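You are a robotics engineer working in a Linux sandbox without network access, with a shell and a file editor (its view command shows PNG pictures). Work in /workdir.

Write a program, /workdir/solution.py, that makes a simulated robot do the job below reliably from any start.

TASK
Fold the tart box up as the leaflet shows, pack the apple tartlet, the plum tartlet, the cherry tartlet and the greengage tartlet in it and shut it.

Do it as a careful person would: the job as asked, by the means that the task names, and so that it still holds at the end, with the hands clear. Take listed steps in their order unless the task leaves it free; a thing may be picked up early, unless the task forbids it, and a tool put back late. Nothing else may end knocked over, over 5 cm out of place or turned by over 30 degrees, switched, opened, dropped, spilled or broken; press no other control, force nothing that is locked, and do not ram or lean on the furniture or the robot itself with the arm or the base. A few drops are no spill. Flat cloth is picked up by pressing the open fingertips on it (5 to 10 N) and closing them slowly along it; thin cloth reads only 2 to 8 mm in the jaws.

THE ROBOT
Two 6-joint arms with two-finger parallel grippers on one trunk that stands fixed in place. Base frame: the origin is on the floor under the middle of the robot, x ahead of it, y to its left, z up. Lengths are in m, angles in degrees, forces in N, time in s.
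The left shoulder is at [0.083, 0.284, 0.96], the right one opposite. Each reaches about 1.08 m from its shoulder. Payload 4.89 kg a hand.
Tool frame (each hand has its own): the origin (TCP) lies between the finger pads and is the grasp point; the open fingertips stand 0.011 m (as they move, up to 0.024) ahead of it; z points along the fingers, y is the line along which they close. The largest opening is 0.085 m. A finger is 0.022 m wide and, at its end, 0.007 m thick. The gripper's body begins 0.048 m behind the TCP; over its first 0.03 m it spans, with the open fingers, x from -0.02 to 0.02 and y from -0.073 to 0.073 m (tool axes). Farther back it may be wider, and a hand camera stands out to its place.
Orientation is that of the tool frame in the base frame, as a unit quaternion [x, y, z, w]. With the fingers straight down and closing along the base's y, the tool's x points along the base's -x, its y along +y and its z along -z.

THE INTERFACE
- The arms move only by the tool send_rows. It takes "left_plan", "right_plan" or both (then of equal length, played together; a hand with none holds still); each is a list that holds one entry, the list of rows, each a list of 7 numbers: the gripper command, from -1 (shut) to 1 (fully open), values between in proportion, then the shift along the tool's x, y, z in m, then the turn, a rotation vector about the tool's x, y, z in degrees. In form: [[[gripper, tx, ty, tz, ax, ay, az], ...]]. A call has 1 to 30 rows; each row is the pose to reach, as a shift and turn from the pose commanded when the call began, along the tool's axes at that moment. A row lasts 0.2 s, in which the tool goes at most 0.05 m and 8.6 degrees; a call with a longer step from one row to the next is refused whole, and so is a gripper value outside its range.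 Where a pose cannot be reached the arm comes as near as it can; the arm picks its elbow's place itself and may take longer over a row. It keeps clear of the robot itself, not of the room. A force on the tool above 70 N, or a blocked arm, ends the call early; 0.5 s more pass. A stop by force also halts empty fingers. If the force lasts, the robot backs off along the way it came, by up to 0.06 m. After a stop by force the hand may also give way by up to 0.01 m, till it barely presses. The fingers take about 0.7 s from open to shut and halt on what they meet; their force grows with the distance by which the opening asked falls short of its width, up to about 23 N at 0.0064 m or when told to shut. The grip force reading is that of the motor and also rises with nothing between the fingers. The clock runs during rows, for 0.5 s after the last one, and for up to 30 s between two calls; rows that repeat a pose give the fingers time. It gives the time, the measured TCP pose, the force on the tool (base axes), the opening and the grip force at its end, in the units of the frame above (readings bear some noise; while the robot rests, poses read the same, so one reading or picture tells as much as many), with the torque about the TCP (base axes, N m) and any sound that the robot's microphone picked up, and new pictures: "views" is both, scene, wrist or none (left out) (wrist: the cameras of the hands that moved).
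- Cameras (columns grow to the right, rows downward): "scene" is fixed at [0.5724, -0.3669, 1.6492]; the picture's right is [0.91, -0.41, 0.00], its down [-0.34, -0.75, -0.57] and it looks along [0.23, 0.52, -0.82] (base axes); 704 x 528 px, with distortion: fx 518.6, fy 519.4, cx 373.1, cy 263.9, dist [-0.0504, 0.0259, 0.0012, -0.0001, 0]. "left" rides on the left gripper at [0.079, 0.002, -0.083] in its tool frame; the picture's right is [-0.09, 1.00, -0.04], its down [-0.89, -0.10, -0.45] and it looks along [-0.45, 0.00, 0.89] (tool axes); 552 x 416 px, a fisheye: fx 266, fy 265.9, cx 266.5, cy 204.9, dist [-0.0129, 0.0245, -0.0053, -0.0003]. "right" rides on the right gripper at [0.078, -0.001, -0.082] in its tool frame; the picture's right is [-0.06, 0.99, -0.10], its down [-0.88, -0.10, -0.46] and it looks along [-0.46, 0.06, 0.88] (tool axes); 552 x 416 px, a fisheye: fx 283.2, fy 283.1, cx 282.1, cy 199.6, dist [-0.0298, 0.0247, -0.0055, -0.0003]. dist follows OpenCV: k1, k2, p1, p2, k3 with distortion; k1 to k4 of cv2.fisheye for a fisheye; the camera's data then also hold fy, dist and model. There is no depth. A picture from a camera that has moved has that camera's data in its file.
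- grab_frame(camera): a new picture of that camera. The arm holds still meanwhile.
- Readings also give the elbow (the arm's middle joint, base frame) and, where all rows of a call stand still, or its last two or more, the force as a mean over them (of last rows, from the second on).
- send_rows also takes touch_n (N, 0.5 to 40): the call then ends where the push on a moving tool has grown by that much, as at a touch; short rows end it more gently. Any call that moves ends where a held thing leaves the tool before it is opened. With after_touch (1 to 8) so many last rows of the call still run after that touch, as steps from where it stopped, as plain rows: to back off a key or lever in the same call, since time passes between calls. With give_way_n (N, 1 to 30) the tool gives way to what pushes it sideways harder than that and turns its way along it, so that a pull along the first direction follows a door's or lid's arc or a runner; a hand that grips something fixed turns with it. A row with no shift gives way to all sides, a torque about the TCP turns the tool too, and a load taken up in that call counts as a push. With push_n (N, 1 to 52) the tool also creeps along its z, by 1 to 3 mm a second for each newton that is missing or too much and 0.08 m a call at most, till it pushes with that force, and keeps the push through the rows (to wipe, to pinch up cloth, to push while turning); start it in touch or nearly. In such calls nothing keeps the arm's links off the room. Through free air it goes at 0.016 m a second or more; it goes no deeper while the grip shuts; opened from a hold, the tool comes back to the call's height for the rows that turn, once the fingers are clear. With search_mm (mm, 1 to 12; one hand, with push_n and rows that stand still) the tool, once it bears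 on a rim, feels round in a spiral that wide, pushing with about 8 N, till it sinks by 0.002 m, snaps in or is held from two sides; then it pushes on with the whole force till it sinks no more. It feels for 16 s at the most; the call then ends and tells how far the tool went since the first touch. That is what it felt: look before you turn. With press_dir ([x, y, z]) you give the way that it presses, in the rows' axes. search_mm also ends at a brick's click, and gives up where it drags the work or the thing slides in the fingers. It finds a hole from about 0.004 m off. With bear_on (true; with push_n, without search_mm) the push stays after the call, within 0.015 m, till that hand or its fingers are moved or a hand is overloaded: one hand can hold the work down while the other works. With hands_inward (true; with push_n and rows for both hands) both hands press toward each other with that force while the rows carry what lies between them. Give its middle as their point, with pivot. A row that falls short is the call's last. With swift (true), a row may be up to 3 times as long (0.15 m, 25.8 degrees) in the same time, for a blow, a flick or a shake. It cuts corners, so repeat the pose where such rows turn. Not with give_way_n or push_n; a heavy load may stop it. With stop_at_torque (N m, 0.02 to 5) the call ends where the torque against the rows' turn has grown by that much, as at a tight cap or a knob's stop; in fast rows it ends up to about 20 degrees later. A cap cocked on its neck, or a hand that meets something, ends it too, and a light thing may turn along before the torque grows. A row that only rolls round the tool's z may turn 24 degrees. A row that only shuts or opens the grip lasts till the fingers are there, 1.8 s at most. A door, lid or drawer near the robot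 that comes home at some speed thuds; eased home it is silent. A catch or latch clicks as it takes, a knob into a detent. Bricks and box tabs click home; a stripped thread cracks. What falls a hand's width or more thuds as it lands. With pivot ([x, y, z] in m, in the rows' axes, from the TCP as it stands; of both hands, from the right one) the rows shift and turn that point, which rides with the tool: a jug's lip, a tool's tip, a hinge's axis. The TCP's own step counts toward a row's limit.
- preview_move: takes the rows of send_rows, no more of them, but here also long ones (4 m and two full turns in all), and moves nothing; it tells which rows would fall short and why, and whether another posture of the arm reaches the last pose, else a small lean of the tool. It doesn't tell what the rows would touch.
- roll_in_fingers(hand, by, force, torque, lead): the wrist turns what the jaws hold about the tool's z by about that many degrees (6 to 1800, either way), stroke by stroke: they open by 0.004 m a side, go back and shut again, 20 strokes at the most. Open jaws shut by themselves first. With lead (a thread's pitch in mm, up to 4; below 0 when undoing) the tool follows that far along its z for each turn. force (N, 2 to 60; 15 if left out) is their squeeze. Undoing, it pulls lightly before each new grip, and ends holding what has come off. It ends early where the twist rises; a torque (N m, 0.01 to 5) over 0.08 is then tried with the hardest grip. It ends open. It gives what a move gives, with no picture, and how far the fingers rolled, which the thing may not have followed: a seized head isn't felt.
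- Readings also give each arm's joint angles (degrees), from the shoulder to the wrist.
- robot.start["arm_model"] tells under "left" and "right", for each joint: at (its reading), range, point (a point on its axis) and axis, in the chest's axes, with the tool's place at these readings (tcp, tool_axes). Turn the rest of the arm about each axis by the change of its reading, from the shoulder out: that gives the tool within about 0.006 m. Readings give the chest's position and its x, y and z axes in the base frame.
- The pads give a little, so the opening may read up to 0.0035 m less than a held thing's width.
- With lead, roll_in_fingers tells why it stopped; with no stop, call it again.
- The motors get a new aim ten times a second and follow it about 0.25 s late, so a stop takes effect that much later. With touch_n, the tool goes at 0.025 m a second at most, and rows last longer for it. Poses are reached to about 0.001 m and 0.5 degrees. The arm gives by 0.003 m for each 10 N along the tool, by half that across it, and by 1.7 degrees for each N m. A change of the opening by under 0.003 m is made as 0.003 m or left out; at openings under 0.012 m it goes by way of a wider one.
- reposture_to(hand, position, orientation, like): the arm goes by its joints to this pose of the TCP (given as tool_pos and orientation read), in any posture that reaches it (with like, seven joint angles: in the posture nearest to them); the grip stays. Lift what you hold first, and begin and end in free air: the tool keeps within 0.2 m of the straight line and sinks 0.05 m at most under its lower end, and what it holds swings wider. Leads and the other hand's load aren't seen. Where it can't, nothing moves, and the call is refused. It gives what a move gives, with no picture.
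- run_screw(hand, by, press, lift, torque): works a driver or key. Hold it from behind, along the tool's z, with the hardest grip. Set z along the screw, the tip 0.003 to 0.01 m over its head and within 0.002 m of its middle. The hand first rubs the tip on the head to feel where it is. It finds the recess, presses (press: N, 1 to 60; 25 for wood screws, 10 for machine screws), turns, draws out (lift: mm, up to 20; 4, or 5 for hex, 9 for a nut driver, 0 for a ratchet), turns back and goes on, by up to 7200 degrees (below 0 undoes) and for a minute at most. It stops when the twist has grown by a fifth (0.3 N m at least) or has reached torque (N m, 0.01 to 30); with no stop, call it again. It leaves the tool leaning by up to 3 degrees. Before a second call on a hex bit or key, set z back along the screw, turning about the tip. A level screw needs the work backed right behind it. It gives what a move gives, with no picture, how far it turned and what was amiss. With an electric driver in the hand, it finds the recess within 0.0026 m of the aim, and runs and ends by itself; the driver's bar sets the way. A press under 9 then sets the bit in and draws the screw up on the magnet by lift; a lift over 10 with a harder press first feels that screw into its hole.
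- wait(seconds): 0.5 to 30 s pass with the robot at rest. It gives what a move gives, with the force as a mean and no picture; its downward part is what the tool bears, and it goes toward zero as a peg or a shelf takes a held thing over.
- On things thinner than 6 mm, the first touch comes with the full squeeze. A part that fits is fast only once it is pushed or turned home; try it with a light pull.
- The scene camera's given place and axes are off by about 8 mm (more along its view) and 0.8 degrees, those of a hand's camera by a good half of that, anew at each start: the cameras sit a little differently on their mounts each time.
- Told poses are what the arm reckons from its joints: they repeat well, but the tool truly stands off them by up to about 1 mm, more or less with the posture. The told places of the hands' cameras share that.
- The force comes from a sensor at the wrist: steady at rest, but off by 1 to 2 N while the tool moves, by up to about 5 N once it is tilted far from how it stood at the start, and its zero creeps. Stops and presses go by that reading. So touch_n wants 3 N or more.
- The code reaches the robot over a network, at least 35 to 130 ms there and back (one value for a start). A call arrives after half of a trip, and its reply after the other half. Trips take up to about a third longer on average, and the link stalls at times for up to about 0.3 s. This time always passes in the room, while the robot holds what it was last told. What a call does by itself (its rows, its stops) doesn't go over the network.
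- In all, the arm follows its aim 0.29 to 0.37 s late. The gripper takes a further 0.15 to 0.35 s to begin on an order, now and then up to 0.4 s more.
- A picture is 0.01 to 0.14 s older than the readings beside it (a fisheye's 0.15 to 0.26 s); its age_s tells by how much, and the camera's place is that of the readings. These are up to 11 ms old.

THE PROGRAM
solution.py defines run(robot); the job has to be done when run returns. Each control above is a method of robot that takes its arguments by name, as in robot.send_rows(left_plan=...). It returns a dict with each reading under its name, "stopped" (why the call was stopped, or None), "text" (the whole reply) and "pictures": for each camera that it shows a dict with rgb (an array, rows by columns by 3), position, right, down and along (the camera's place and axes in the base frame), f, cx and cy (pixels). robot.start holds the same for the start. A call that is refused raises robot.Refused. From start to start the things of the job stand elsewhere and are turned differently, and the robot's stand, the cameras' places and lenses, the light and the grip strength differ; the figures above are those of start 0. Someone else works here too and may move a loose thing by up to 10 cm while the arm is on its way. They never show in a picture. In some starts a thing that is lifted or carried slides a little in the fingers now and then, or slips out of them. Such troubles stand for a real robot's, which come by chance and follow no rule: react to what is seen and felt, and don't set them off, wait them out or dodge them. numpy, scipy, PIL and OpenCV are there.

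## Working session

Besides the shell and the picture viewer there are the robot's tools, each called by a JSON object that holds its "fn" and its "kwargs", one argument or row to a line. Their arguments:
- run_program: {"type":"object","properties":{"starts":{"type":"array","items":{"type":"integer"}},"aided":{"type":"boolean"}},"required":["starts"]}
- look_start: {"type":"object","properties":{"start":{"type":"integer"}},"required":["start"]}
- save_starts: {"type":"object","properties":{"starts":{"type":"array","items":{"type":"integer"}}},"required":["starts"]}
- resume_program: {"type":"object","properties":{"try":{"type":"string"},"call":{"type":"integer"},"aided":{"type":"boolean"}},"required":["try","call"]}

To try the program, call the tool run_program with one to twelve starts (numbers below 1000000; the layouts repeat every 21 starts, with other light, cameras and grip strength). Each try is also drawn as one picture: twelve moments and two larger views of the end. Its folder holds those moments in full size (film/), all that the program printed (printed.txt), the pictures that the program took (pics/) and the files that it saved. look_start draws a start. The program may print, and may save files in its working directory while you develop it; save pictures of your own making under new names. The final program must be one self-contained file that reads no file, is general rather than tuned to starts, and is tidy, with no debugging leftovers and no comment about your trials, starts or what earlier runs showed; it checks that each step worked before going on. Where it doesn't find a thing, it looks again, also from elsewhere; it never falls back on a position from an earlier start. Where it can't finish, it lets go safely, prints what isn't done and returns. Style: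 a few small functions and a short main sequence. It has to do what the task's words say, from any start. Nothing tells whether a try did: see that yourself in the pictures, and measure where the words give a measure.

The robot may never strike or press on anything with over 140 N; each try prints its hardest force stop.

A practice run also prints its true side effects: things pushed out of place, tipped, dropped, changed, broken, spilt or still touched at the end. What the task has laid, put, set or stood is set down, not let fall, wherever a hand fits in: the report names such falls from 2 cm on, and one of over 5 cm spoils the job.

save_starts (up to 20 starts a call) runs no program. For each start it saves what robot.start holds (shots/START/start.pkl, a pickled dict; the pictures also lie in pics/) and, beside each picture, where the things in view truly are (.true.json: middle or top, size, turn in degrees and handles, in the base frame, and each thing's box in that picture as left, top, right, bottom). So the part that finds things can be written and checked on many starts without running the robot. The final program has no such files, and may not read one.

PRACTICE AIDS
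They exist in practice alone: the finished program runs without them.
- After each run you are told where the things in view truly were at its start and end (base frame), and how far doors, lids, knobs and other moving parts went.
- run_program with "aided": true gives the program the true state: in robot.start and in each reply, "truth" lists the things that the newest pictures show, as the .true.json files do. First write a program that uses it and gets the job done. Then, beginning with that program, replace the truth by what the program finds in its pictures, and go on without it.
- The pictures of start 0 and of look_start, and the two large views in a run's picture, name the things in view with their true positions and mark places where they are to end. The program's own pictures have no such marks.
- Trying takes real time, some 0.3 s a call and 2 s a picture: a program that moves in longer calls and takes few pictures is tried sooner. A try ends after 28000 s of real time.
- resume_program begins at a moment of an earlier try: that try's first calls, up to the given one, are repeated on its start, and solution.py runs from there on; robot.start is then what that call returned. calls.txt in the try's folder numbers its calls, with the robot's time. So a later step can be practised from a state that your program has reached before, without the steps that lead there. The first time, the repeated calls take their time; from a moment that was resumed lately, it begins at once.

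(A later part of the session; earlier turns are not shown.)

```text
truly, parts that move: tart box left back ear turns from 90 (shut) to 0 (open) degrees: 0 at the start, -34.2 to 146 on the way, 89.5 at the end; tart box left side turns from 90 (shut) to 0 (open) degrees: -0 at the start, -2 to 148.3 on the way, 89.6 at the end; tart box back wall turns from 90 (shut) to 0 (open) degrees: -0 at the start, -0.1 to 90.5 on the way, 88.7 at the end; tart box left lid wing turns from 90 (shut) to 0 (open) degrees: 0 at the start, -3 to 151.7 on the way, 88.9 at the end; tart box lid turns from 90 (shut) to 0 (open) degrees: -0 at the start, -0.4 to 93.7 on the way, 93.7 at the end; tart box right back ear turns from 90 (shut) to 0 (open) degrees: 0 at the start, -22.5 to 148.8 on the way, 89.5 at the end; tart box left front ear turns from 90 (shut) to 0 (open) degrees: -0 at the start, -34.2 to 142.5 on the way, 89.6 at the end; tart box right lid wing turns from 90 (shut) to 0 (open) degrees: 0 at the start, 0 to 148.7 on the way, 88 at the end
The box is folded, packed and shut.

start 90: the program ran to its end; ended at 873 s after 361 calls; force stops 0; side effects: none; picture: runs/083_start90/film.png
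truly, at the start (base frame, m): tart box middle [0.814, 0.111, 0.737], turned 0.0 degrees; apple tartlet middle [0.748, -0.185, 0.758], turned 106.0 degrees; tart box inside top [0.814, 0.112, 0.739], turned 0.0 degrees; plum tartlet middle [0.852, -0.194, 0.758], turned -134.0 degrees; cherry tartlet middle [0.84, -0.281, 0.758], turned 82.0 degrees; greengage tartlet middle [0.752, -0.28, 0.758], turned -70.0 degrees; tart box left back ear middle [0.71, 0.22, 0.737], turned to 0.0 degrees (shut 90.0, open 0.0); pastry board middle [0.805, -0.246, 0.741], turned 6.0 degrees; tart box left side middle [0.709, 0.111, 0.737], turned to -0.0 degrees (shut 90.0, open 0.0); tart box left lid wing middle [0.721, 0.329, 0.737], turned to 0.0 degrees (shut 90.0, open 0.0); tart box back wall middle [0.814, 0.22, 0.737], turned to -0.0 degrees (shut 90.0, open 0.0); tart box lid middle [0.815, 0.325, 0.737], turned to 0.0 degrees (shut 90.0, open 0.0); tart box left front ear middle [0.708, 0.001, 0.737], turned to -0.0 degrees (shut 90.0, open 0.0); tart box front wall middle [0.813, 0.001, 0.737], turned to -0.0 degrees (shut 90.0, open 0.0); tart box lid flap middle [0.815, 0.425, 0.737], turned to 0.0 degrees (shut 90.0, open 0.0); tart box right back ear middle [0.919, 0.219, 0.737], turned to 0.0 degrees (shut 90.0, open 0.0)
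truly, at the end (base frame, m): tart box middle [0.788, 0.032, 0.737], turned 2.0 degrees; tart box inside top [0.788, 0.033, 0.739], turned 2.0 degrees; tart box lid middle [0.788, 0.038, 0.785], turned to 93.5 degrees (shut 90.0, open 0.0); tart box wall top middle [0.791, -0.049, 0.788], turned to 90.6 degrees (shut 90.0, open 0.0); tart box inner wall middle [0.79, -0.045, 0.763], turned to 88.6 degrees (shut 90.0, open 0.0); tart box right lid wing middle [0.863, 0.038, 0.765], turned to 88.1 degrees (shut 90.0, open 0.0); tart box lid flap middle [0.79, -0.041, 0.76], turned to 86.5 degrees (shut 90.0, open 0.0); tart box front wall middle [0.791, -0.053, 0.763], turned to 89.4 degrees (shut 90.0, open 0.0); tart box right side middle [0.867, 0.034, 0.763], turned to 89.5 degrees (shut 90.0, open 0.0); tart box left front ear middle [0.741, -0.051, 0.763], turned to 89.6 degrees (shut 90.0, open 0.0); tart box left lid wing middle [0.713, 0.033, 0.765], turned to 89.7 degrees (shut 90.0, open 0.0); tart box left side middle [0.709, 0.029, 0.763], turned to 89.7 degrees (shut 90.0, open 0.0); tart box right back ear middle [0.836, 0.114, 0.763], turned to 89.5 degrees (shut 90.0, open 0.0); tart box back wall middle [0.785, 0.116, 0.763], turned to 88.9 degrees (shut 90.0, open 0.0); tart box left back ear middle [0.735, 0.111, 0.763], turned to 89.5 degrees (shut 90.0, open 0.0); pastry board middle [0.805, -0.246, 0.741], turned 6.0 degrees
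truly, parts that move: tart box left back ear turns from 90 (shut) to 0 (open) degrees: 0 at the start, -34.6 to 146.6 on the way, 89.5 at the end; tart box left side turns from 90 (shut) to 0 (open) degrees: -0 at the start, -1.6 to 148.4 on the way, 89.7 at the end; tart box left lid wing turns from 90 (shut) to 0 (open) degrees: 0 at the start, 0 to 153 on the way, 89.7 at the end; tart box back wall turns from 90 (shut) to 0 (open) degrees: -0 at the start, -0.1 to 90.5 on the way, 88.9 at the end; tart box lid turns from 90 (shut) to 0 (open) degrees: 0 at the start, -0.5 to 93.5 on the way, 93.5 at the end; tart box left front ear turns from 90 (shut) to 0 (open) degrees: -0 at the start, -34.7 to 142.7 on the way, 89.6 at the end; tart box front wall turns from 90 (shut) to 0 (open) degrees: -0 at the start, -0 to 90.5 on the way, 89.4 at the end; tart box lid flap turns from 90 (shut) to 0 (open) degrees: 0 at the start, 0 to 116.8 on the way, 86.5 at the end
The box is folded, packed and shut.

start 91: the program ran to its end; ended at 929 s after 374 calls; force stops 0; side effects: none; picture: runs/083_start91/film.png
truly, at the start (base frame, m): tart box middle [0.757, 0.136, 0.75], turned 30.0 degrees; apple tartlet middle [0.98, -0.234, 0.771], turned 63.0 degrees; tart box inside top [0.756, 0.137, 0.751], turned 30.0 degrees; plum tartlet middle [0.997, -0.337, 0.771], turned 178.0 degrees; cherry tartlet middle [0.879, -0.252, 0.771], turned 62.0 degrees; greengage tartlet middle [0.879, -0.333, 0.771], turned -138.0 degrees; tart box back wall middle [0.703, 0.231, 0.75], turned to -0.0 degrees (shut 90.0, open 0.0); tart box lid middle [0.651, 0.322, 0.75], turned to -0.0 degrees (shut 90.0, open 0.0); tart box left back ear middle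 [0.612, 0.179, 0.75], turned to 0.0 degrees (shut 90.0, open 0.0); tart box left lid wing middle [0.567, 0.278, 0.75], turned to 0.0 degrees (shut 90.0, open 0.0); tart box right back ear middle [0.794, 0.282, 0.75], turned to 0.0 degrees (shut 90.0, open 0.0); tart box right lid wing middle [0.731, 0.371, 0.75], turned to 0.0 degrees (shut 90.0, open 0.0); tart box left side middle [0.666, 0.084, 0.75], turned to -0.0 degrees (shut 90.0, open 0.0); tart box lid flap middle [0.602, 0.409, 0.75], turned to 0.0 degrees (shut 90.0, open 0.0); pastry board middle [0.95, -0.284, 0.754], turned 94.0 degrees; tart box right side middle [0.848, 0.187, 0.75], turned to -0.0 degrees (shut 90.0, open 0.0)
truly, at the end (base frame, m): tart box middle [0.729, 0.085, 0.75], turned 1.0 degrees; apple tartlet middle [0.76, 0.122, 0.762], turned 32.0 degrees; tart box inside top [0.729, 0.087, 0.751], turned 1.0 degrees; tart box lid middle [0.729, 0.093, 0.797], turned to 94.7 degrees (shut 90.0, open 0.0); tart box wall top middle [0.73, 0.004, 0.8], turned to 92.5 degrees (shut 90.0, open 0.0); tart box inner wall middle [0.73, 0.008, 0.775], turned to 86.7 degrees (shut 90.0, open 0.0); tart box right lid wing middle [0.804, 0.091, 0.777], turned to 88.0 degrees (shut 90.0, open 0.0); tart box lid flap middle [0.73, 0.013, 0.773], turned to 85.0 degrees (shut 90.0, open 0.0); tart box front wall middle [0.73, 0.001, 0.775], turned to 89.5 degrees (shut 90.0, open 0.0); tart box right side middle [0.808, 0.087, 0.775], turned to 89.7 degrees (shut 90.0, open 0.0); tart box left front ear middle [0.68, 0.004, 0.775], turned to 89.6 degrees (shut 90.0, open 0.0); tart box left lid wing middle [0.654, 0.089, 0.777], turned to 88.3 degrees (shut 90.0, open 0.0); tart box left side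 middle [0.65, 0.084, 0.775], turned to 89.9 degrees (shut 90.0, open 0.0); tart box right back ear middle [0.778, 0.167, 0.775], turned to 89.5 degrees (shut 90.0, open 0.0); tart box back wall middle [0.727, 0.171, 0.775], turned to 87.7 degrees (shut 90.0, open 0.0); tart box left back ear middle [0.677, 0.166, 0.775], turned to 89.5 degrees (shut 90.0, open 0.0)
truly, parts that move: tart box back wall turns from 90 (shut) to 0 (open) degrees: -0 at the start, -0.1 to 90.5 on the way, 87.7 at the end; tart box lid turns from 90 (shut) to 0 (open) degrees: -0 at the start, -0.5 to 94.7 on the way, 94.7 at the end; tart box left back ear turns from 90 (shut) to 0 (open) degrees: 0 at the start, -46.2 to 147.3 on the way, 89.5 at the end; tart box left lid wing turns from 90 (shut) to 0 (open) degrees: 0 at the start, 0 to 151 on the way, 88.3 at the end; tart box right back ear turns from 90 (shut) to 0 (open) degrees: 0 at the start, -27.9 to 148.5 on the way, 89.5 at the end; tart box right lid wing turns from 90 (shut) to 0 (open) degrees: 0 at the start, 0 to 150.6 on the way, 88 at the end; tart box left side turns from 90 (shut) to 0 (open) degrees: -0 at the start, -0.2 to 151.3 on the way, 89.9 at the end; tart box lid flap turns from 90 (shut) to 0 (open) degrees: 0 at the start, 0 to 117 on the way, 85 at the end
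The box is folded, packed and shut.
```

```bash
cd /workdir && wc -l solution.py && cmp solution.py /tmp/final_083.py && echo same && ls && ls runs 2>/dev/null | tail -5; cat src/h_pack.py
```

```text
1241 solution.py
same
dev
pics
runs
shots
solution.py
src
start0
083_start87
083_start88
083_start89
083_start90
083_start91

# ---------------------------------------------------------------- the tartlets

RADIUS, HEIGHT = 29, 20
JAWS_OPEN, JAWS_LOOSE = 70, 62
SLOTS = np.array([(x, y, CARD + HEIGHT) for x in (-31, 31) for y in (34, -28)])


def around(centre, span):
    return grid((-span, span), (-span, span), 0, 1) + centre


def off_box(box, points):
    return (np.abs(box.local(points)[..., :2] - [0, 100]) > [98, 200]).any(-1)


def standing(board, view, top):
    """Moves a top along the line of sight, to the height that goes with what the tartlet stands on."""
    sight = top - view.camera()[0]
    return top + sight * (board.origin[2] + on_board(board, top, 12) * BOARD_TOP + HEIGHT - top[2]) / sight[2]


def loose_tartlets(bench, count):
    """Looks for the tartlets outside the tray: over the board, and then round about."""
    hand, box, tops = bench.right, bench.box, []
    for spot in (bench.board.origin, (bench.board.origin + box.origin) / 2, box.world([120, -60, 0])):
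        view = hand.look(hand.viewpoint(np.r_[spot, 180, 0, 0], 320))
        if spot is bench.board.origin:
            bench.board = find_board([view], box.origin[2], spot, lambda cells: off_box(box, cells))
        for top in find_tartlets(view, around(spot + 30 * UP, 210)):
            top = standing(bench.board, view, top)
            if off_box(box, top) and all(np.linalg.norm(top - other) > 40 for other in tops):
                tops.append(top)
        if len(tops) >= count:
            break
    return tops[:count]


def choose_grip(bench, top, others, leans, width):
    """The grip on a tartlet's rim that is in reach and keeps clear of the others and of the tray's walls.

    The hand leans only about the line on which the jaws close, away from its camera."""
    camera, lean = (values.ravel() for values in np.meshgrid(np.arange(0, 360, 3), leans))
    away = -heading(camera).T
    poses = np.c_[top[:2] - 7 * sin(lean)[:, None] * away, top[2] - 6 - 7 * cos(lean), camera, lean[:, None] * away]
    bearing, spare_reach = bench.right.posture(poses)

    def clearance(spots, height, half_breadth, half_span):
        spots = (spots[:, None] - poses[:, :2] @ [1, 1j]) / (away @ [1, 1j]) - height * sin(lean) / cos(lean)
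        return np.maximum(np.abs(spots.real) - half_breadth, np.abs(spots.imag) - half_span).min(0, initial=99)

    rims = np.add.outer(np.reshape(others, (-1, 3)) @ [1, 1j, 0], RADIUS * 1j ** np.arange(0, 4, 0.1)).ravel()
    margins = np.array([2 * clearance(rims, 6, (11 + 6 * sin(lean)) / cos(lean), width / 2 + 7),
                        2 * clearance(bench.box.world(WALLS[0]) @ [1, 1j, 0], 43, 14, width / 2 + 24),
                        4 * spare_reach, 2 * (178 - np.abs((camera - bearing) % 360 - 180))])
    best = (shortfall(margins) + lean + np.abs(camera - 180) / 200).argmin()
    NOTE("grip", poses[best], margins[:, best])
    return poses[best]


def grip_force(hand):
    """A mean, since the reading flickers on soft things."""
    readings = [hand.read("gripper_force")]
    for _ in range(2):
        hand.wait(0.5)
        readings.append(hand.read("gripper_force"))
    return np.mean(readings)


def squeeze(hand):
    """Closes the jaws bit by bit till they hold lightly; returns whether they found anything."""
    forces = []
    for width in range(min(hand.width - 3, 61), 39, -3):
        hand.move(width=width, dwell=4)
        forces.append(grip_force(hand))
        NOTE("squeeze", width, round(forces[-1], 2))
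        if sum(forces[-2:]) > 1.1:
            return True
    return False


def holds(hand):
    """Whether the tartlet is still in the jaws; a grip that has slackened is made good."""
    return grip_force(hand) > 0.25 or squeeze(hand)


def release(hand, width):
    hand.move(width=width, dwell=3)
    hand.move(shifted(hand.pose, -25 * hand.axes[:, 2]), step=8)
    hand.move(raised(hand.pose, 70))


def take(bench, top, others):
    """Grips a tartlet after a last look at it; returns the hand's lean, or None if it holds nothing."""
    hand = bench.right
    grip = choose_grip(bench, top, others, range(12, 47, 2) if off_box(bench.box, top) else [12], JAWS_OPEN)
    seen = find_tartlets(hand.look(raised(grip, 80), raised(grip, 36), width=JAWS_OPEN), around(top, 50))
    if seen and np.linalg.norm(seen[0] - top) < 10:
        grip = shifted(grip, seen[0] - top)
        hand.move(raised(grip, 20), step=10)
        if hand.move(grip, step=2.5, touch_n=4) and squeeze(hand):
            return np.linalg.norm(grip[4:])
    release(hand, JAWS_OPEN)
    return None


def carry(bench, grip, others):
    """Carries the tartlet to above this grip, no higher than the walls and tartlets on the way require."""
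    hand = bench.right
    track = np.linspace(hand.feasible(hand.pose), hand.feasible(grip), 25)
    things = np.vstack([bench.box.world(WALLS[0]), *others])
    near = np.linalg.norm(track[:, None, :2] - things[:, :2], axis=-1) < 68
    track[:, 2] = (near * things[:, 2]).max(1, initial=bench.box.origin[2] + BOARD_TOP) + 20
    track[:, 4:] = -np.linalg.norm(grip[4:]) * heading(track[:, 3]).T
    hand.move(*track, step=20)


def put(bench, lean, top, others):
    """Sets the tartlet down with its top here, unless it slips out on the way."""
    hand = bench.right
    grip = choose_grip(bench, top, others, [lean], JAWS_LOOSE)
    hand.move(raised(hand.pose, 8), step=4, dwell=2)
    if holds(hand):
        carry(bench, grip, others)
    NOTE("carried", hand, bench.box, "right")
    if holds(hand):
        hand.move(raised(grip, min(26, hand.pose[2] - grip[2])), step=12)
        hand.move(raised(grip, -0.5), step=2.5, touch_n=4)
        NOTE("set", hand, bench.box)
    release(hand, JAWS_LOOSE)


def nearer_spot(bench, others):
    """The free spot on the board that is nearest to the right arm."""
    spots = bench.board.world(grid((-50, 51), (-70, 71), BOARD_TOP + HEIGHT, 5)).reshape(-1, 3)
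    crowding = sum(np.maximum(80 - np.linalg.norm(spots - other, axis=1), 0) for other in others)
    return spots[(np.linalg.norm(spots - bench.right.shoulder, axis=1) + 5 * crowding).argmin()]


def pack(bench):
    """Sets the tartlets in the tray's corners; one that is too far off is first brought nearer."""
    for _ in range(16):
        view = find_tray(bench)
        slots = bench.box.world(SLOTS)
        inside = find_tartlets(view, bench.box.world(grid((-74, 75), (-70, 76), CARD + HEIGHT, 1)))
        astray = [top for top in inside if np.linalg.norm(slots - top, axis=1).min() > 7]
        if len(inside) == len(slots) and not astray:
            return
        loose = [] if astray else loose_tartlets(bench, len(slots) - len(inside))
        if not astray + loose:
            raise Trouble("a tartlet is not to be seen")
        top = min(astray + loose, key=lambda top: np.linalg.norm(top - bench.right.shoulder))
        others = [other for other in inside + loose if other is not top]
        lean = take(bench, top, others)
        if lean:
            slot = max(slots, key=lambda slot: min([50] + [np.linalg.norm(slot - other) for other in others]))
            put(bench, lean, slot if lean < 19 else nearer_spot(bench, others), others)
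    raise Trouble("the tartlets could not all be set in the box")
```

```bash
cd /workdir && cat dev/sum.sh dev/o.sh dev/sq.py dev/build.py dev/final.py
```

```text
#!/bin/bash
cd /workdir; for d in runs/$1*; do echo "$d pushes $(grep -c ' push ' $d/log.txt) pries $(grep -c ' edge [lr] ' $d/log.txt) grips $(grep -c ' carried ' $d/log.txt) dips $(grep 'ear dip' $d/log.txt | awk '{printf "%.2f ",$6}') shut $(grep 'shut share' $d/log.txt | awk '{printf "%.2f ",$5}')"; grep -E "FAILED|done shut| > " $d/log.txt | grep -v -E "'touch'|click, click'\]|left the tool" | cut -c1-${2:-170} | head -5; done; date
#!/bin/bash
cd /workdir; for d in $(ls -d runs/* | tail -${1:-1}); do echo $d; sed -E 's/[LR][BFS]E?=[-0-9]+ ?//g; s/ +/ /g' $d/log.txt | cut -c1-200; done; date
import glob,pickle,re,numpy as np,sys
shown=False
for d in sorted(glob.glob('runs/0[3-9]*')):
    try: L=open(d+'/log.txt').read().split('\n'); V=pickle.load(open(d+'/views.pkl','rb'))
    except Exception as e: continue
    if not any('squeeze' in l for l in L): continue
    S={}
    for v in V:
        t=v[1].get('truth',[]); t=t['things'] if isinstance(t,dict) else t
        for x in t:
            if 'tartlet' in x['name']:
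                S[x['name'][:2]]=x
                if not shown: print(x); shown=True
    seq=[]
    for l in L:
        if 'squeeze' in l: p=l.split(); seq.append((int(float(p[3])),float(p[4])))
        elif 'left the tool' in l: seq.append('L')
        elif 'carried' in l:
            m=re.search(r"'(\w\w)'",l)
            if m and m.group(1) in S:
                D=S[m.group(1)]['size'][0]*1000
                print(d[5:],m.group(1),f'D{D:.1f}',' '.join('L' if s=='L' else f'{D-s[0]:.1f}:{s[1]}' for s in seq if s=='L' or D-s[0]>-2),'| w',f"{D-float(re.search(r' w ([0-9.]+)',l).group(1)):.1f}",re.search(r'grip ([0-9.]+)',l).group(1) if 'grip' in l else '')
            seq=[]
"""build.py first last [run]  -> development solution.py"""
import sys,glob,pickle,zlib,base64
ALL='survey lay_out fold_sides fold_ears raise_front roll_inner_wall raise_back fold_lid_panels pack shut_lid'.split()
run=ALL[ALL.index(sys.argv[1]):ALL.index(sys.argv[2])+1]; state='';n=0
if len(sys.argv)>3:
    d=glob.glob(f'/workdir/runs/{sys.argv[3]}')[0]; raw=open(f'{d}/state_{run[0]}.pkl','rb').read(); n=pickle.loads(raw)['n']
    state=base64.b64encode(zlib.compress(raw)).decode(); print('resume',d.split('/')[-1],n)
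s=''.join(open(f).read() for f in sorted(glob.glob('/workdir/src/*.py')))
open('/workdir/solution.py','w').write(s+f'RUN={run}\nSTATE="{state}"\nN0={n}\n'+open('/workdir/dev/debug.py').read())
compile(open('/workdir/solution.py').read(),'s','exec')
import glob,re
s=''.join(open(f).read() for f in sorted(glob.glob('/workdir/src/*.py')))
s=''.join(l for l in s.splitlines(True) if not l.strip().startswith('NOTE('))
s=re.sub(r'\n+(# -{20})',r'\n\n\n\1',s)
compile(s,'s','exec'); open('/workdir/solution.py','w').write(s); print(len(s.splitlines()),'lines; longest',max(map(len,s.splitlines())))
```

```bash
cd /workdir && ls runs/083_start88 runs/083_start88/film; ls runs/083_start88/pics | tail -40; wc -l runs/083_start88/calls.txt; cat runs/083_start88/printed.txt; tail -230 runs/083_start88/calls.txt | cut -c1-150 | head -60
```

```text
runs/083_start88:
calls.txt
film
film.png
pics
printed.txt
solution.py

runs/083_start88/film:
00_0s.png
01_37s.png
02_79s.png
03_104s.png
04_138s.png
05_205s.png
06_261s.png
07_360s.png
08_454s.png
09_568s.png
10_781s.png
11_857s.png
103_right.json
103_right.png
154_right.json
154_right.png
162_right.json
162_right.png
184_left.json
184_left.png
234_right.json
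234_right.png
235_right.json
235_right.png
236_right.json
236_right.png
274_right.json
274_right.png
275_right.json
275_right.png
276_right.json
276_right.png
313_right.json
313_right.png
314_right.json
314_right.png
315_right.json
315_right.png
358_right.json
358_right.png
359_right.json
359_right.png
360_right.json
360_right.png
361_right.json
361_right.png
398_right.json
398_right.png
399_right.json
399_right.png
416_right.json
416_right.png
367 runs/083_start88/calls.txt
The box is folded, packed and shut.
138 367.6 s send_rows
139 368.9 s send_rows
140 373.6 s send_rows
141 375.0 s send_rows
142 379.9 s send_rows
143 383.2 s send_rows
144 387.1 s send_rows
145 389.9 s send_rows
146 390.8 s send_rows
147 391.9 s send_rows
148 394.4 s send_rows
149 397.3 s send_rows
150 401.6 s send_rows
151 402.9 s send_rows
152 404.5 s send_rows
153 408.2 s send_rows
154 410.9 s send_rows
155 411.8 s send_rows
156 416.1 s send_rows
157 421.2 s send_rows
158 426.8 s wait
159 428.8 s send_rows
160 433.1 s send_rows
161 434.4 s send_rows
162 436.0 s send_rows
163 437.3 s send_rows
164 441.0 s send_rows
165 443.7 s send_rows
166 444.5 s send_rows
167 448.8 s send_rows
168 453.9 s send_rows
169 459.4 s wait
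170 461.5 s send_rows
171 463.0 s send_rows
172 464.9 s send_rows
173 466.2 s send_rows
174 467.9 s send_rows
175 469.1 s send_rows
176 472.8 s send_rows
177 475.5 s send_rows
178 476.5 s send_rows
179 480.6 s send_rows
180 484.9 s send_rows
181 490.4 s wait
182 492.5 s send_rows
183 494.6 s send_rows
184 496.1 s send_rows
185 499.6 s send_rows
186 502.9 s send_rows
187 504.1 s send_rows
188 505.4 s send_rows
189 506.7 s send_rows
190 507.9 s send_rows
191 509.2 s send_rows
192 510.5 s send_rows
193 511.5 s send_rows
194 515.4 s send_rows
195 519.7 s send_rows
196 525.6 s send_rows
197 526.9 s send_rows
```

```bash
cd /workdir && cat src/a_head.py src/b_hand.py src/i_main.py dev/debug.py
```

```text
"""Folds a tart box from its flat blank, packs four tartlets in it and shuts it.

Lengths are in mm, angles in degrees and forces in N. The box's frame has its origin on the table
under the middle of the base, with y toward the lid. A hand's pose is six numbers: the place of
the fingertips, the bearing of the hand's camera, and the lean of the wrist toward x and y.
"""
import cv2
import numpy as np
from scipy.ndimage import distance_transform_edt, gaussian_filter, gaussian_filter1d, map_coordinates
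from scipy.optimize import least_squares
from scipy.spatial.transform import Rotation

UP = np.array([0.0, 0.0, 1.0])
CARD = 3.0
BOARD_TOP = 12.0


class Trouble(Exception):
    """A step could not be done."""


# ---------------------------------------------------------------- geometry

def sin(degrees):
    return np.sin(np.radians(degrees))


def cos(degrees):
    return np.cos(np.radians(degrees))


def heading(degrees):
    return np.array([cos(degrees), sin(degrees)])


def turn(vector):
    return Rotation.from_rotvec(vector, degrees=True).as_matrix()


class Frame:
    """An upright frame on the table."""

    def __init__(self, x, y, z, yaw):
        self.origin = np.array([x, y, z], float)
        self.yaw = (yaw + 180) % 360 - 180
        self.axes = turn(UP * yaw)

    def world(self, points):
        return np.asarray(points) @ self.axes.T + self.origin

    def local(self, points):
        return (np.asarray(points) - self.origin) @ self.axes

    def at(self, x, y, yaw=0):
        return Frame(*self.world([x, y, 0]), self.yaw + yaw)

    def pose(self, x, y, z, camera, lean_x=0, lean_y=0):
        lean = self.axes[:2, :2] @ [lean_x, lean_y]
        return np.r_[self.world([x, y, z]), camera + self.yaw, lean]


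def shifted(pose, shift):
    return pose + np.r_[shift, 0, 0, 0]


def raised(pose, height):
    return shifted(pose, UP * height)


def trace(corners, z, spacing=5):
    """Points along an anticlockwise outline, with their outward normals."""
    points, normals = [], []
    for a, b in zip(np.array(corners[:-1], float), np.array(corners[1:], float)):
        length = np.linalg.norm(b - a)
        count = int(length / spacing)
        for share in np.arange(1, count) / max(count, 1):
            points.append([*(a + (b - a) * share), z])
            normals.append([(b - a)[1] / length, (a - b)[0] / length, 0])
    return np.array([points, normals])


def mirrored(half):
    return [(-x, y) for x, y in half[::-1]] + half


FRONT_EDGE = [(27, -190.5), (27, -193.5), (60, -193.5), (60, -190.5), (73.5, -190.5), (76.5, -142)]
SIDE_EDGE = [(81.5, -140), (118, -140), (128.5, -121), (128.5, -81), (130, -81), (130, 81), (128.5, 81),
             (128.5, 121), (118, 140), (81.5, 140)]
LID_EDGE = [(75, 141), (91, 148), (100, 158), (109, 172), (117.5, 189), (117.5, 271), (75, 286), (70, 293),
            (58.5, 337)]
HALF = FRONT_EDGE + SIDE_EDGE + LID_EDGE
BLANK = trace(HALF[-1:] + mirrored(HALF), CARD)
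FRONT = trace(mirrored(FRONT_EDGE), CARD)
LID = trace(LID_EDGE + mirrored(LID_EDGE)[:len(LID_EDGE)], CARD)
TRAY = trace(mirrored([(81, -87), (81, 80)]), 53)
WALLS = trace([(77.5, 79.5)] + mirrored([(77.5, -75.5), (77.5, 79.5)]), 53)
BOARD = trace([(80, 102)] + mirrored([(80, -102), (80, 102)]), BOARD_TOP)

# ---------------------------------------------------------------- moving

def finger_length(width):
    """How far the fingertips stand ahead of the TCP at this opening."""
    return 24 - 55 * (1 - np.sqrt(1 - ((width / 2 - 6) / 56) ** 2))


def tool_axes(pose):
    return turn([-pose[5], pose[4], 0]) @ turn(UP * pose[3]) @ np.diag([1, -1, -1])


class Link:
    """The robot, with its newest readings and a count of the clicks that it has heard."""

    def __init__(self, robot):
        self.robot, self.reply, self.clicks = robot, robot.start, 0

    def call(self, control, **arguments):
        self.reply = {**self.reply, **getattr(self.robot, control)(**arguments)}
        self.clicks += self.reply["text"].count("click")
        return self.reply


class Hand:
    """One arm. It keeps track of the commanded pose, since rows count from there."""

    def __init__(self, link, side):
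        self.link, self.side = link, side
        self.sign = 1 if side == "left" else -1
        self.shoulder = np.add(link.reply["arm_model"][side]["point"][0], link.reply["chest position"]) * 1000
        self.aside = np.array([480, 560 * self.sign, 1080, 180, 0, 0.0])
        self.width = min(self.read("opening") * 1000, 85)
        self.mount, self.tare = np.zeros(6), np.zeros(3)
        self.tcp, self.axes = self.measured()

    def read(self, name):
        return np.array(self.link.reply[f"{self.side}_{name}"])

    def measured(self):
        return self.read("tool_pos") * 1000, Rotation.from_quat(self.read("orientation")).as_matrix()

    @property
    def tip(self):
        """Where the fingertips are measured to be."""
        tcp, axes = self.measured()
        return tcp + axes[:, 2] * finger_length(self.width)

    @property
    def force(self):
        return self.read("wrist_force") - self.tare

    @property
    def pose(self):
        """The commanded pose."""
        wrist = -self.axes[:, 2]
        lean = np.degrees(wrist[:2] / np.sinc(np.arccos(min(wrist[2], 1)) / np.pi))
        x, y, _ = turn([lean[1], -lean[0], 0]) @ self.axes[:, 0]
        return np.r_[self.tcp - wrist * finger_length(self.width), np.degrees(np.arctan2(y, x)), lean]

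    def posture(self, poses):
        """The bearing of the arm at these poses, and how much farther it could stretch."""
        lean = np.linalg.norm(poses[..., 4:], axis=-1, keepdims=True) + 1e-9
        wrist = np.concatenate([poses[..., 4:] / lean * sin(lean), cos(lean)], -1)
        x, y, z = np.moveaxis(poses[..., :3] + 266 * wrist - self.shoulder, -1, 0)
        radius = np.sqrt(np.maximum(x ** 2 + y ** 2 - 134 ** 2, 1))
        bearing = np.degrees(np.arctan2(y, x) + self.sign * np.arctan2(134, radius))
        pitch = np.arctan2(wrist[..., 0] * cos(bearing) + wrist[..., 1] * sin(bearing), wrist[..., 2])
        return bearing, 808 - np.hypot(radius - 100 * np.cos(pitch), z + 100 * np.sin(pitch))

    def feasible(self, pose):
        """The pose within the wrist's range of turn, leaning toward the shoulder if it is too far off."""
        pose = pose.copy()
        for _ in range(90):
            bearing, slack = self.posture(pose)
            if slack > 0:
                break
            pose[4:] -= heading(bearing) / 2
        pose[3] = (pose[3] - bearing) % 360 + bearing
        return pose

    def play(self, track, options):
        """Sends one call's rows; returns why it stopped, if it did."""
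        rows = []
        for pose in track:
            axes = tool_axes(pose)
            tcp = pose[:3] - axes[:, 2] * finger_length(self.width)
            spin = Rotation.from_matrix(self.axes.T @ axes).as_rotvec(degrees=True)
            rows.append([float(v) for v in (self.width / 42.5 - 1, *((tcp - self.tcp) @ self.axes / 1000), *spin)])
        reply = self.link.call("send_rows", **{f"{self.side}_plan": [rows]}, **options)
        fell_short = reply["stopped"] or "short by" in reply["text"]
        self.tcp, self.axes = self.measured() if fell_short else (tcp, axes)
        return reply["stopped"] or ""

    def move(self, *poses, width=None, step=45, dwell=0, **options):
        """Goes through the poses in straight lines; returns False if a touch ended that early."""
        poses = poses or [self.pose]
        self.width = self.width if width is None else width
        track = [self.feasible(self.pose)]
        for pose in map(self.feasible, poses):
            change = pose - track[-1]
            rows = max(np.linalg.norm(change[:3]) / step, np.linalg.norm(change[3:]) / 7, 1)
            track += list(np.linspace(track[-1], pose, int(np.ceil(rows - 1e-6)) + 1)[1:])
        track = track[1:] + track[-1:] * dwell
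        while track:
            done, stopped = 30, self.play(track[:30], options)
            if "as much as was asked" in stopped:
                return False
            if "left the tool" in stopped:
                done = np.argmin([np.linalg.norm(pose[:3] - self.tip) for pose in track[:30]]) + 1
            elif stopped:
                raise Trouble(f"the {self.side} hand was {stopped}")
            track = track[done:]
        return True

    def hover(self, *poses, **options):
        """Moves to a place in free air, settles and zeroes its reckoning of pose and force there."""
        self.move(*poses, dwell=3, **options)
        self.tcp, self.axes = self.measured()
        self.tare = self.read("wrist_force")

    def look(self, *poses, width=0):
        self.hover(*poses, width=width, views="wrist")
        return View(self)

    def viewpoint(self, target, distance):
        """The pose, turned as the target pose is, from which the camera sees that at this distance."""
        pose = target.copy()
        for _ in range(45):
            pose[:3] = target[:3] - tool_axes(pose) @ [79 - 0.17 * distance, 0, distance - 107]
            bearing, slack = self.posture(pose)
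            if slack > 5:
                break
            pose[4:] -= heading(bearing)
        return pose

    def wait(self, seconds):
        self.link.call("wait", seconds=seconds)

    def press(self, direction, force):
        """Feeds along the direction until it pushes with this force; returns whether it does."""
        for _ in range(7):
            lacking = force + self.force @ direction
            if abs(lacking) < 2:
                return True
            self.move(shifted(self.pose, direction * np.clip(lacking / 2.5, -5, 5)), dwell=2)
        return False

    def pin(self, spot):
        """Holds the card down at this spot with shut fingers."""
        spot = raised(spot, np.abs(tool_axes(spot)[2, :2]) @ [11, 7])
        self.move(raised(spot, 8), width=0, step=20)
        self.move(raised(spot, -2), step=5)
        inward = np.r_[-0.2 * heading(self.posture(spot)[0]), -0.98]  # the arm gives outward under load
        self.move(dwell=8, push_n=44, bear_on=True, press_dir=[float(v) for v in inward @ self.axes])
        self.tcp, self.axes = self.measured()



# ---------------------------------------------------------------- the job

def let_go(hand):
    """Sets down whatever the hand holds, and draws back."""
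    try:
        hand.tcp, hand.axes = hand.measured()
        holding = hand.read("opening") > 0.001 and grip_force(hand) > 0.25
        if holding:
            hand.move(raised(hand.pose, -75), step=2.5, touch_n=4)
        release(hand, min(hand.width + 15, 85) if holding else hand.width)
    except (Trouble, hand.link.robot.Refused) as trouble:
        print(f"The {hand.side} hand could not draw back: {trouble}")


STEPS = [(survey, "find the blank"),
         (lay_out, "lay it within reach"),
         (fold_sides, "fold up the sides"),
         (fold_ears, "fold in the ears"),
         (raise_front, "raise the front wall"),
         (roll_inner_wall, "roll in the inner wall"),
         (raise_back, "raise the back wall"),
         (fold_lid_panels, "fold the lid's wings and flap"),
         (pack, "pack the tartlets"),
         (shut_lid, "shut the lid")]


def run(robot):
    bench = Bench(robot)
    for index, (step, _) in enumerate(STEPS):
        try:
            step(bench)
        except (Trouble, robot.Refused) as trouble:
            let_go(bench.right)
            let_go(bench.left)
            print(f"Stopped: {trouble}. Not done: {', '.join(name for _, name in STEPS[index:])}.")
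            return
    print("The box is folded, packed and shut.")

# ======== development harness
import pickle,sys,traceback,time
np.set_printoptions(precision=1,suppress=True,linewidth=200)
_LOG=open('log.txt','w'); _S={'n':N0,'views':[],'T':{}}
def LOG(*a): print(f"#{_S['n']} {_S['link'].reply['t']:.0f}s",*a,file=_LOG,flush=True)
def _truth(reply):
    t=reply.get('truth',[]); t=t['things'] if isinstance(t,dict) else t
    return {x['name'].replace('tart box ',''):x for x in t}
def _angles(N): return ' '.join(''.join(w[0] for w in k.split()).upper()+'='+str(round(v['now'])) for k,v in sorted(N.items()) if 'now' in v and abs(v['now'])>1.5)
def _truebox(N):
    b=N.get('tart box')
    if not b: return
    P=[];Q=[]
    for n,q in {'right side':(79,0),'left side':(-79,0),'back wall':(0,84),'front wall':(0,-84),'lid':(0,135),'lid flap':(0,293),'inner wall':(0,-142),'wall top':(0,-135),'left lid wing':(-74.6,214.4),'right lid wing':(74.6,214.4)}.items():
        if n in N and abs(N[n]['pivot'][2]-b['centre'][2])<.0015: P.append(N[n]['pivot'][:2]);Q.append(q)
    if len(P)<2: return Frame(*np.array(b['centre'])*1000-[0,0,1.5],b['yaw'])
    P=np.array(P+[b['centre'][:2]])@[1000,1000j];Q=np.array(Q+[(0,0)])@[1,1j]
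    r=np.sum((P-P.mean())*np.conj(Q-Q.mean())); r/=abs(r); o=P.mean()-r*Q.mean()
    return Frame(o.real,o.imag,b['centre'][2]*1000-1.5,np.angle(r,deg=True))
def _state(N,box):
    t=_truebox(N)
    return (f"true {box.local(t.origin)} {(t.yaw-box.yaw+180)%360-180:.1f} tilt {N['tart box']['tilt']} " if t and box else '')+_angles(N)
_call=Link.call
def call(s,control,**a):
    r=_call(s,control,**a); _S['n']+=1
    x=[l[:150] for l in r['text'].split('\n') if not l.startswith(('t:','left_','right_','chest','left joints','right joints','taken')) and 'as was asked' not in l]
    if r.get('stopped') and 'as was asked' in r['stopped']: x.append('touch')
    if x: LOG('   >',x)
    return r
Link.call=call
def NOTE(tag,h,box,see=False):
    x=''
    if tag=='round':
        C=[(np.array(t['centre'])*1000+[0,0,t['size'][2]*500]-box,n[:2],t.get('tilt')) for n,t in _truth(_S['link'].reply).items() if 'tartlet' in n]
        return LOG(' round',round(float(h),1),_S['bench'].box.local(box) if _S['bench'].box else box,*(min(C,key=lambda c:np.linalg.norm(c[0])) if C else ''))
    if not isinstance(h,Hand): return LOG(tag,h,box)
    if tag=='carried':
        x=f"grip {h.read('gripper_force')} "
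        if AIDED: x+=str(min([(np.array(t['centre'])*1000-h.tip,n[:2],t.get('tilt')) for n,t in _truth(h.link.call('grab_frame',camera=see)).items() if 'tartlet' in n]+[(np.full(3,999),)],key=lambda c:np.linalg.norm(c[0])))
    elif see and AIDED: x=_state(_truth(h.link.call('grab_frame',camera='scene' if see is True else see)),_S['bench'].box)
    LOG(tag,h.side[0],'cmd',box.local(h.pose[:3]),'meas',box.local(h.tip),'F',h.force@box.axes,'w',h.read('opening')*1000,x)
_view=View.__init__
def view(s,h):
    _view(s,h); b=_S['bench'].box; r=dict(h.link.reply); r['pictures']={h.side:s.picture}
    _S['views'].append((h.side,r,h.mount.copy(),b and (*b.origin,b.yaw),_S.get('step')))
View.__init__=view
_fit=fit
def fit(*a,**k):
    r=_fit(*a,**k); _S['share']=r[1]
    if k.get('calibrate'): LOG('calib',round(r[1],2),_S['bench'].left.mount,_S['bench'].right.mount)
    return r
_locate=Bench.locate
def locate(s,*a,**k):
    old=s.box; v=_locate(s,*a,**k)
    LOG('locate',s.box.origin,round(s.box.yaw,1),'moved',old.local(s.box.origin)[:2],round((s.box.yaw-old.yaw+180)%360-180,1),'share',round(_S['share'],2),_state(_truth(s.link.reply),s.box)); return v
Bench.locate=locate
_push=push
def push(b,h,m,i,w,O,T):
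    b=_S['bench']; LOG('push',h.side,m,np.round(O[-1]),round(np.angle(T[-1],deg=True)),'risk',push_risks(b,np.array([m]),np.array([i]),O[None],T[None])[0],'margins now',folding_margins(b,place_of(b.box))[:,0]); _push(b,h,m,i,w,O,T)
def run(robot):
    global AIDED
    AIDED='truth' in robot.start
    b=Bench(robot); _S.update(link=b.link,bench=b)
    if STATE:
        import base64,zlib
        d=pickle.loads(zlib.decompress(base64.b64decode(STATE)))
        b.box,b.board=Frame(*d['box']),Frame(*d['board']); b.room=Room.__new__(Room); b.room.edge=Frame(*d['edge'])
        b.room.cells=grid((200,1300),(-600,800),b.box.origin[2],5); b.room.clearances=d['clear'].astype(float)*3
        for h in(b.left,b.right): h.mount,h.tare,h.tcp,h.axes,h.width=d[h.side]
    try:
        for name in RUN:
            _S['step']=name
            if b.room:
                f=lambda q:(*q.origin,q.yaw)
                d=dict(n=_S['n'],box=f(b.box),board=f(b.board),edge=f(b.room.edge),clear=np.clip(b.room.clearances/3,-100,100).round().astype(np.int8))
                for h in(b.left,b.right): d[h.side]=(h.mount,h.tare,h.tcp,h.axes,h.width)
                pickle.dump(d,open(f'state_{name}.pkl','wb'))
            globals()[name](b)
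            if name=='survey': LOG('edge',b.room.edge.origin,b.room.edge.yaw,'board',b.board.origin,round(b.board.yaw))
            LOG('== done',name,_state(_truth(b.link.call('grab_frame',camera='scene')),b.box) if AIDED else '')
    except Exception as e:
        LOG('FAILED',name,repr(e),'' if isinstance(e,Trouble) else traceback.format_exc())
        for c in('scene','left','right'): LOG(_state(_truth(b.link.call('grab_frame',camera=c)),b.box))
    pickle.dump(_S['views'],open('views.pkl','wb'))

def peek(b):
    h=b.right; x,y,z=b.board.origin
    b.left.move(raised(b.left.pose,150))
    h.look(h.viewpoint(np.array([x,y,z+20,180,0,0.]),290))
    for n,t in _truth(b.link.reply).items():
        if 'tartlet' in n: h.look(h.viewpoint(np.r_[np.array(t['centre'])*1000,180,0,0.],180),width=75)
    h.move(ASIDE,width=0)
```

```bash
cd /workdir && awk '$1>=234' runs/083_start88/calls.txt | awk '{printf "%s:%s:%s ", $1,$2,substr($4,1,1)} END{print ""}'; tail -3 runs/083_start88/calls.txt; python dev/sq.py 2>/dev/null | tail -52 | cut -c1-140
```

```text
234:592.7:s 235:594.0:s 236:596.3:s 237:598.0:s 238:599.0:w 239:600.1:w 240:601.8:s 241:602.8:w 242:603.9:w 243:605.6:s 244:606.6:w 245:607.7:w 246:609.4:s 247:610.5:w 248:611.5:w 249:613.2:s 250:614.3:w 251:615.4:w 252:617.4:s 253:618.5:w 254:619.6:w 255:621.6:s 256:622.7:w 257:623.8:w 258:625.2:s 259:626.3:w 260:627.4:w 261:633.5:s 262:634.5:w 263:635.6:w 264:637.1:s 265:640.1:s 266:641.6:s 267:643.1:s 268:644.2:s 269:646.8:s 270:651.0:s 271:655.7:s 272:657.1:s 273:659.4:s 274:661.1:s 275:662.1:w 276:663.2:w 277:664.9:s 278:665.9:w 279:667.0:w 280:668.7:s 281:669.8:w 282:670.8:w 283:672.5:s 284:673.6:w 285:674.6:w 286:676.3:s 287:677.4:w 288:678.4:w 289:680.3:s 290:681.8:s 291:682.9:w 292:684.0:w 293:685.4:s 294:686.7:s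 295:687.9:s 296:689.0:w 297:690.1:w 298:692.1:s 299:693.2:w 300:694.3:w 301:695.7:s 302:696.8:w 303:697.9:w 304:704.0:s 305:705.0:w 306:706.1:w 307:707.6:s 308:710.4:s 309:711.9:s 310:713.4:s 311:714.5:s 312:721.1:s 313:722.8:s 314:727.1:s 315:732.2:s 316:733.6:s 317:735.9:s 318:737.6:s 319:738.6:w 320:739.7:w 321:741.4:s 322:742.5:w 323:743.5:w 324:745.2:s 325:746.3:w 326:747.4:w 327:749.1:s 328:750.1:w 329:751.2:w 330:752.9:s 331:754.0:w 332:755.0:w 333:756.7:s 334:757.8:w 335:758.8:w 336:760.9:s 337:762.0:w 338:763.0:w 339:764.5:s 340:765.6:w 341:766.6:w 342:772.7:s 343:773.8:w 344:774.9:w 345:776.3:s 346:779.2:s 347:780.7:s 348:782.1:s 349:783.2:s 350:786.1:s 351:787.9:s 352:791.6:s 353:796.3:s 354:797.6:s 355:813.5:s 356:815.2:s 357:818.3:s 358:819.5:s 359:822.8:s 360:823.9:s 361:826.3:s 362:827.6:s 363:848.2:w 364:850.1:s 365:852.9:s 366:854.4:s 367:856.8:s 
365 852.9 s send_rows
366 854.4 s send_rows
367 856.8 s send_rows
080_start22 ap D51.0 -1.0:0.17 2.0:0.53 5.0:1.93 | w 4.6 2.3
080_start25 ch D50.0 1.0:0.03 4.0:0.63 7.0:1.13 | w 6.4 0.8
080_start25 gr D50.0 1.0:0.27 4.0:0.9 | w 4.0 0.5
080_start25 pl D50.0 1.0:0.33 L 4.0:0.83 | w 4.0 1.0
080_start25 ap D50.0 1.0:0.13 4.0:0.43 7.0:1.33 | w 6.4 1.3
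080_start26 ch D51.0 -1.0:0.07 2.0:0.43 5.0:1.03 | w 5.8 0.9
080_start26 gr D51.0 -1.0:0.07 2.0:0.47 5.0:1.33 | w 5.5 1.5
080_start26 ap D51.0 -1.0:0.03 2.0:0.57 5.0:1.23 | w 5.5 1.3
080_start26 ch D51.0 -1.0:0.13 2.0:0.93 L 5.0:1.2 | w 5.5 0.0
080_start26 ap D51.0 8.0:0.1 11.0:0.03 -1.0:0.03 2.0:0.0 5.0:1.2 | w 5.5 1.0
080_start26 pl D51.0 -1.0:0.07 2.0:0.5 5.0:1.33 | w 5.5 1.8
080_start26 pl D51.0 L -1.0:0.03 2.0:0.67 5.0:1.53 | w 5.5 1.1
080_start27 gr D53.0 1.0:0.03 4.0:1.13 | w 4.3 0.4
080_start27 ap D53.0 1.0:0.03 4.0:0.8 L 7.0:1.57 | w 6.7 1.1
080_start27 ch D53.0 1.0:0.53 4.0:0.77 | w 3.8 0.8
080_start27 pl D53.0 1.0:0.0 4.0:0.87 7.0:2.27 | w 6.9 2.3
080_start28 gr D57.0 -1.0:0.1 2.0:0.03 5.0:0.7 8.0:2.73 | w 7.7 1.9
080_start28 ch D57.0 -1.0:0.0 2.0:0.33 5.0:1.4 | w 5.2 1.2
080_start28 ap D57.0 -1.0:0.07 2.0:0.27 5.0:1.23 | w 4.2 1.6
080_start28 pl D57.0 -1.0:0.0 2.0:0.53 5.0:2.03 | w 4.5 1.2
080_start30 pl D56.0 1.0:0.37 L 4.0:1.83 | w 2.8 1.7
080_start30 ch D56.0 1.0:0.1 4.0:2.0 | w 3.1 2.1
080_start30 ap D56.0 1.0:0.57 L 4.0:1.4 | w 2.8 2.0
080_start30 gr D56.0 1.0:0.07 4.0:1.33 | w 3.1 0.8
080_start31 ch D56.0 1.0:0.0 L 4.0:0.5 7.0:2.67 | w 6.0 2.2
080_start31 ap D56.0 1.0:0.07 4.0:0.97 7.0:2.37 | w 6.0 2.5
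080_start31 gr D56.0 1.0:0.2 4.0:1.33 | w 3.6 1.5
080_start31 pl D56.0 1.0:0.3 4.0:1.37 | w 3.6 1.5
080_start32 ap D51.0 -1.0:0.0 2.0:0.3 5.0:0.8 8.0:1.73 | w 7.9 2.2
080_start32 gr D51.0 -1.0:0.1 2.0:1.2 | w 3.7 0.7
080_start32 ch D51.0 -1.0:0.07 2.0:1.1 | w 3.7 0.9
080_start32 ch D51.0 -1.0:0.0 2.0:0.3 5.0:1.07 | w 5.1 1.3
080_start32 pl D51.0 -1.0:0.03 2.0:0.2 5.0:1.53 | w 4.5 1.2
080_start32 pl D51.0 -1.0:0.07 2.0:0.37 5.0:1.03 | w 4.5 1.1
080_start33 gr D55.0 0.0:0.13 3.0:1.63 | w 3.2 1.8
080_start33 ch D55.0 0.0:0.1 3.0:0.27 6.0:2.37 | w 6.4 2.6
080_start33 pl D55.0 0.0:0.63 3.0:1.6 | w 3.8 1.4
080_start33 pl D55.0 0.0:0.03 3.0:2.27 | w 4.4 1.0
080_start33 ap D55.0 0.0:0.07 3.0:2.23 | w 4.1 1.5
080_start33 ap D55.0 0.0:0.03 3.0:1.83 | w 3.5 1.5
080_start35 ap D55.0 0.0:0.0 3.0:2.1 | w 3.0 2.0
080_start35 pl D55.0 0.0:0.03 3.0:1.57 | w 2.6 1.0
080_start35 gr D55.0 0.0:0.07 3.0:2.93 | w 3.8 1.9
080_start35 ch D55.0 0.0:0.1 3.0:0.67 6.0:4.37 | w 6.6 4.0
080_start38 gr D51.0 -1.0:0.13 2.0:0.2 5.0:1.1 | w 5.0 0.7
080_start38 ap D51.0 -1.0:0.07 2.0:0.37 5.0:0.57 8.0:2.23 | w 7.9 1.7
080_start38 ch D51.0 -1.0:0.07 2.0:0.27 5.0:0.8 8.0:1.73 | w 7.4 1.7
080_start38 pl D51.0 -1.0:0.1 2.0:0.5 5.0:0.53 8.0:1.5 | w 7.0 0.9
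080_start40 ch D51.0 -1.0:0.03 2.0:0.93 L 5.0:0.77 | w 5.0 0.7
080_start40 gr D51.0 -1.0:0.13 2.0:0.33 5.0:2.43 | w 5.4 1.6
080_start40 ap D51.0 -1.0:0.03 2.0:0.93 5.0:2.63 | w 5.0 2.0
080_start40 pl D51.0 -1.0:0.13 L 2.0:0.63 5.0:3.53 | w 6.1 3.2
```

```bash
cd /workdir && python -c "
from PIL import Image
ims=[Image.open(f'runs/083_start88/pics/{n}_right.png') for n in (313,314,315,358,359,360,361,398,399)]
W,H=ims[0].size
o=Image.new('RGB',(W*3,H*3))
for i,m in enumerate(ims): o.paste(m,((i%3)*W,(i//3)*H))
o.save('/tmp/m88.png')"
```

```text
(no output)
```

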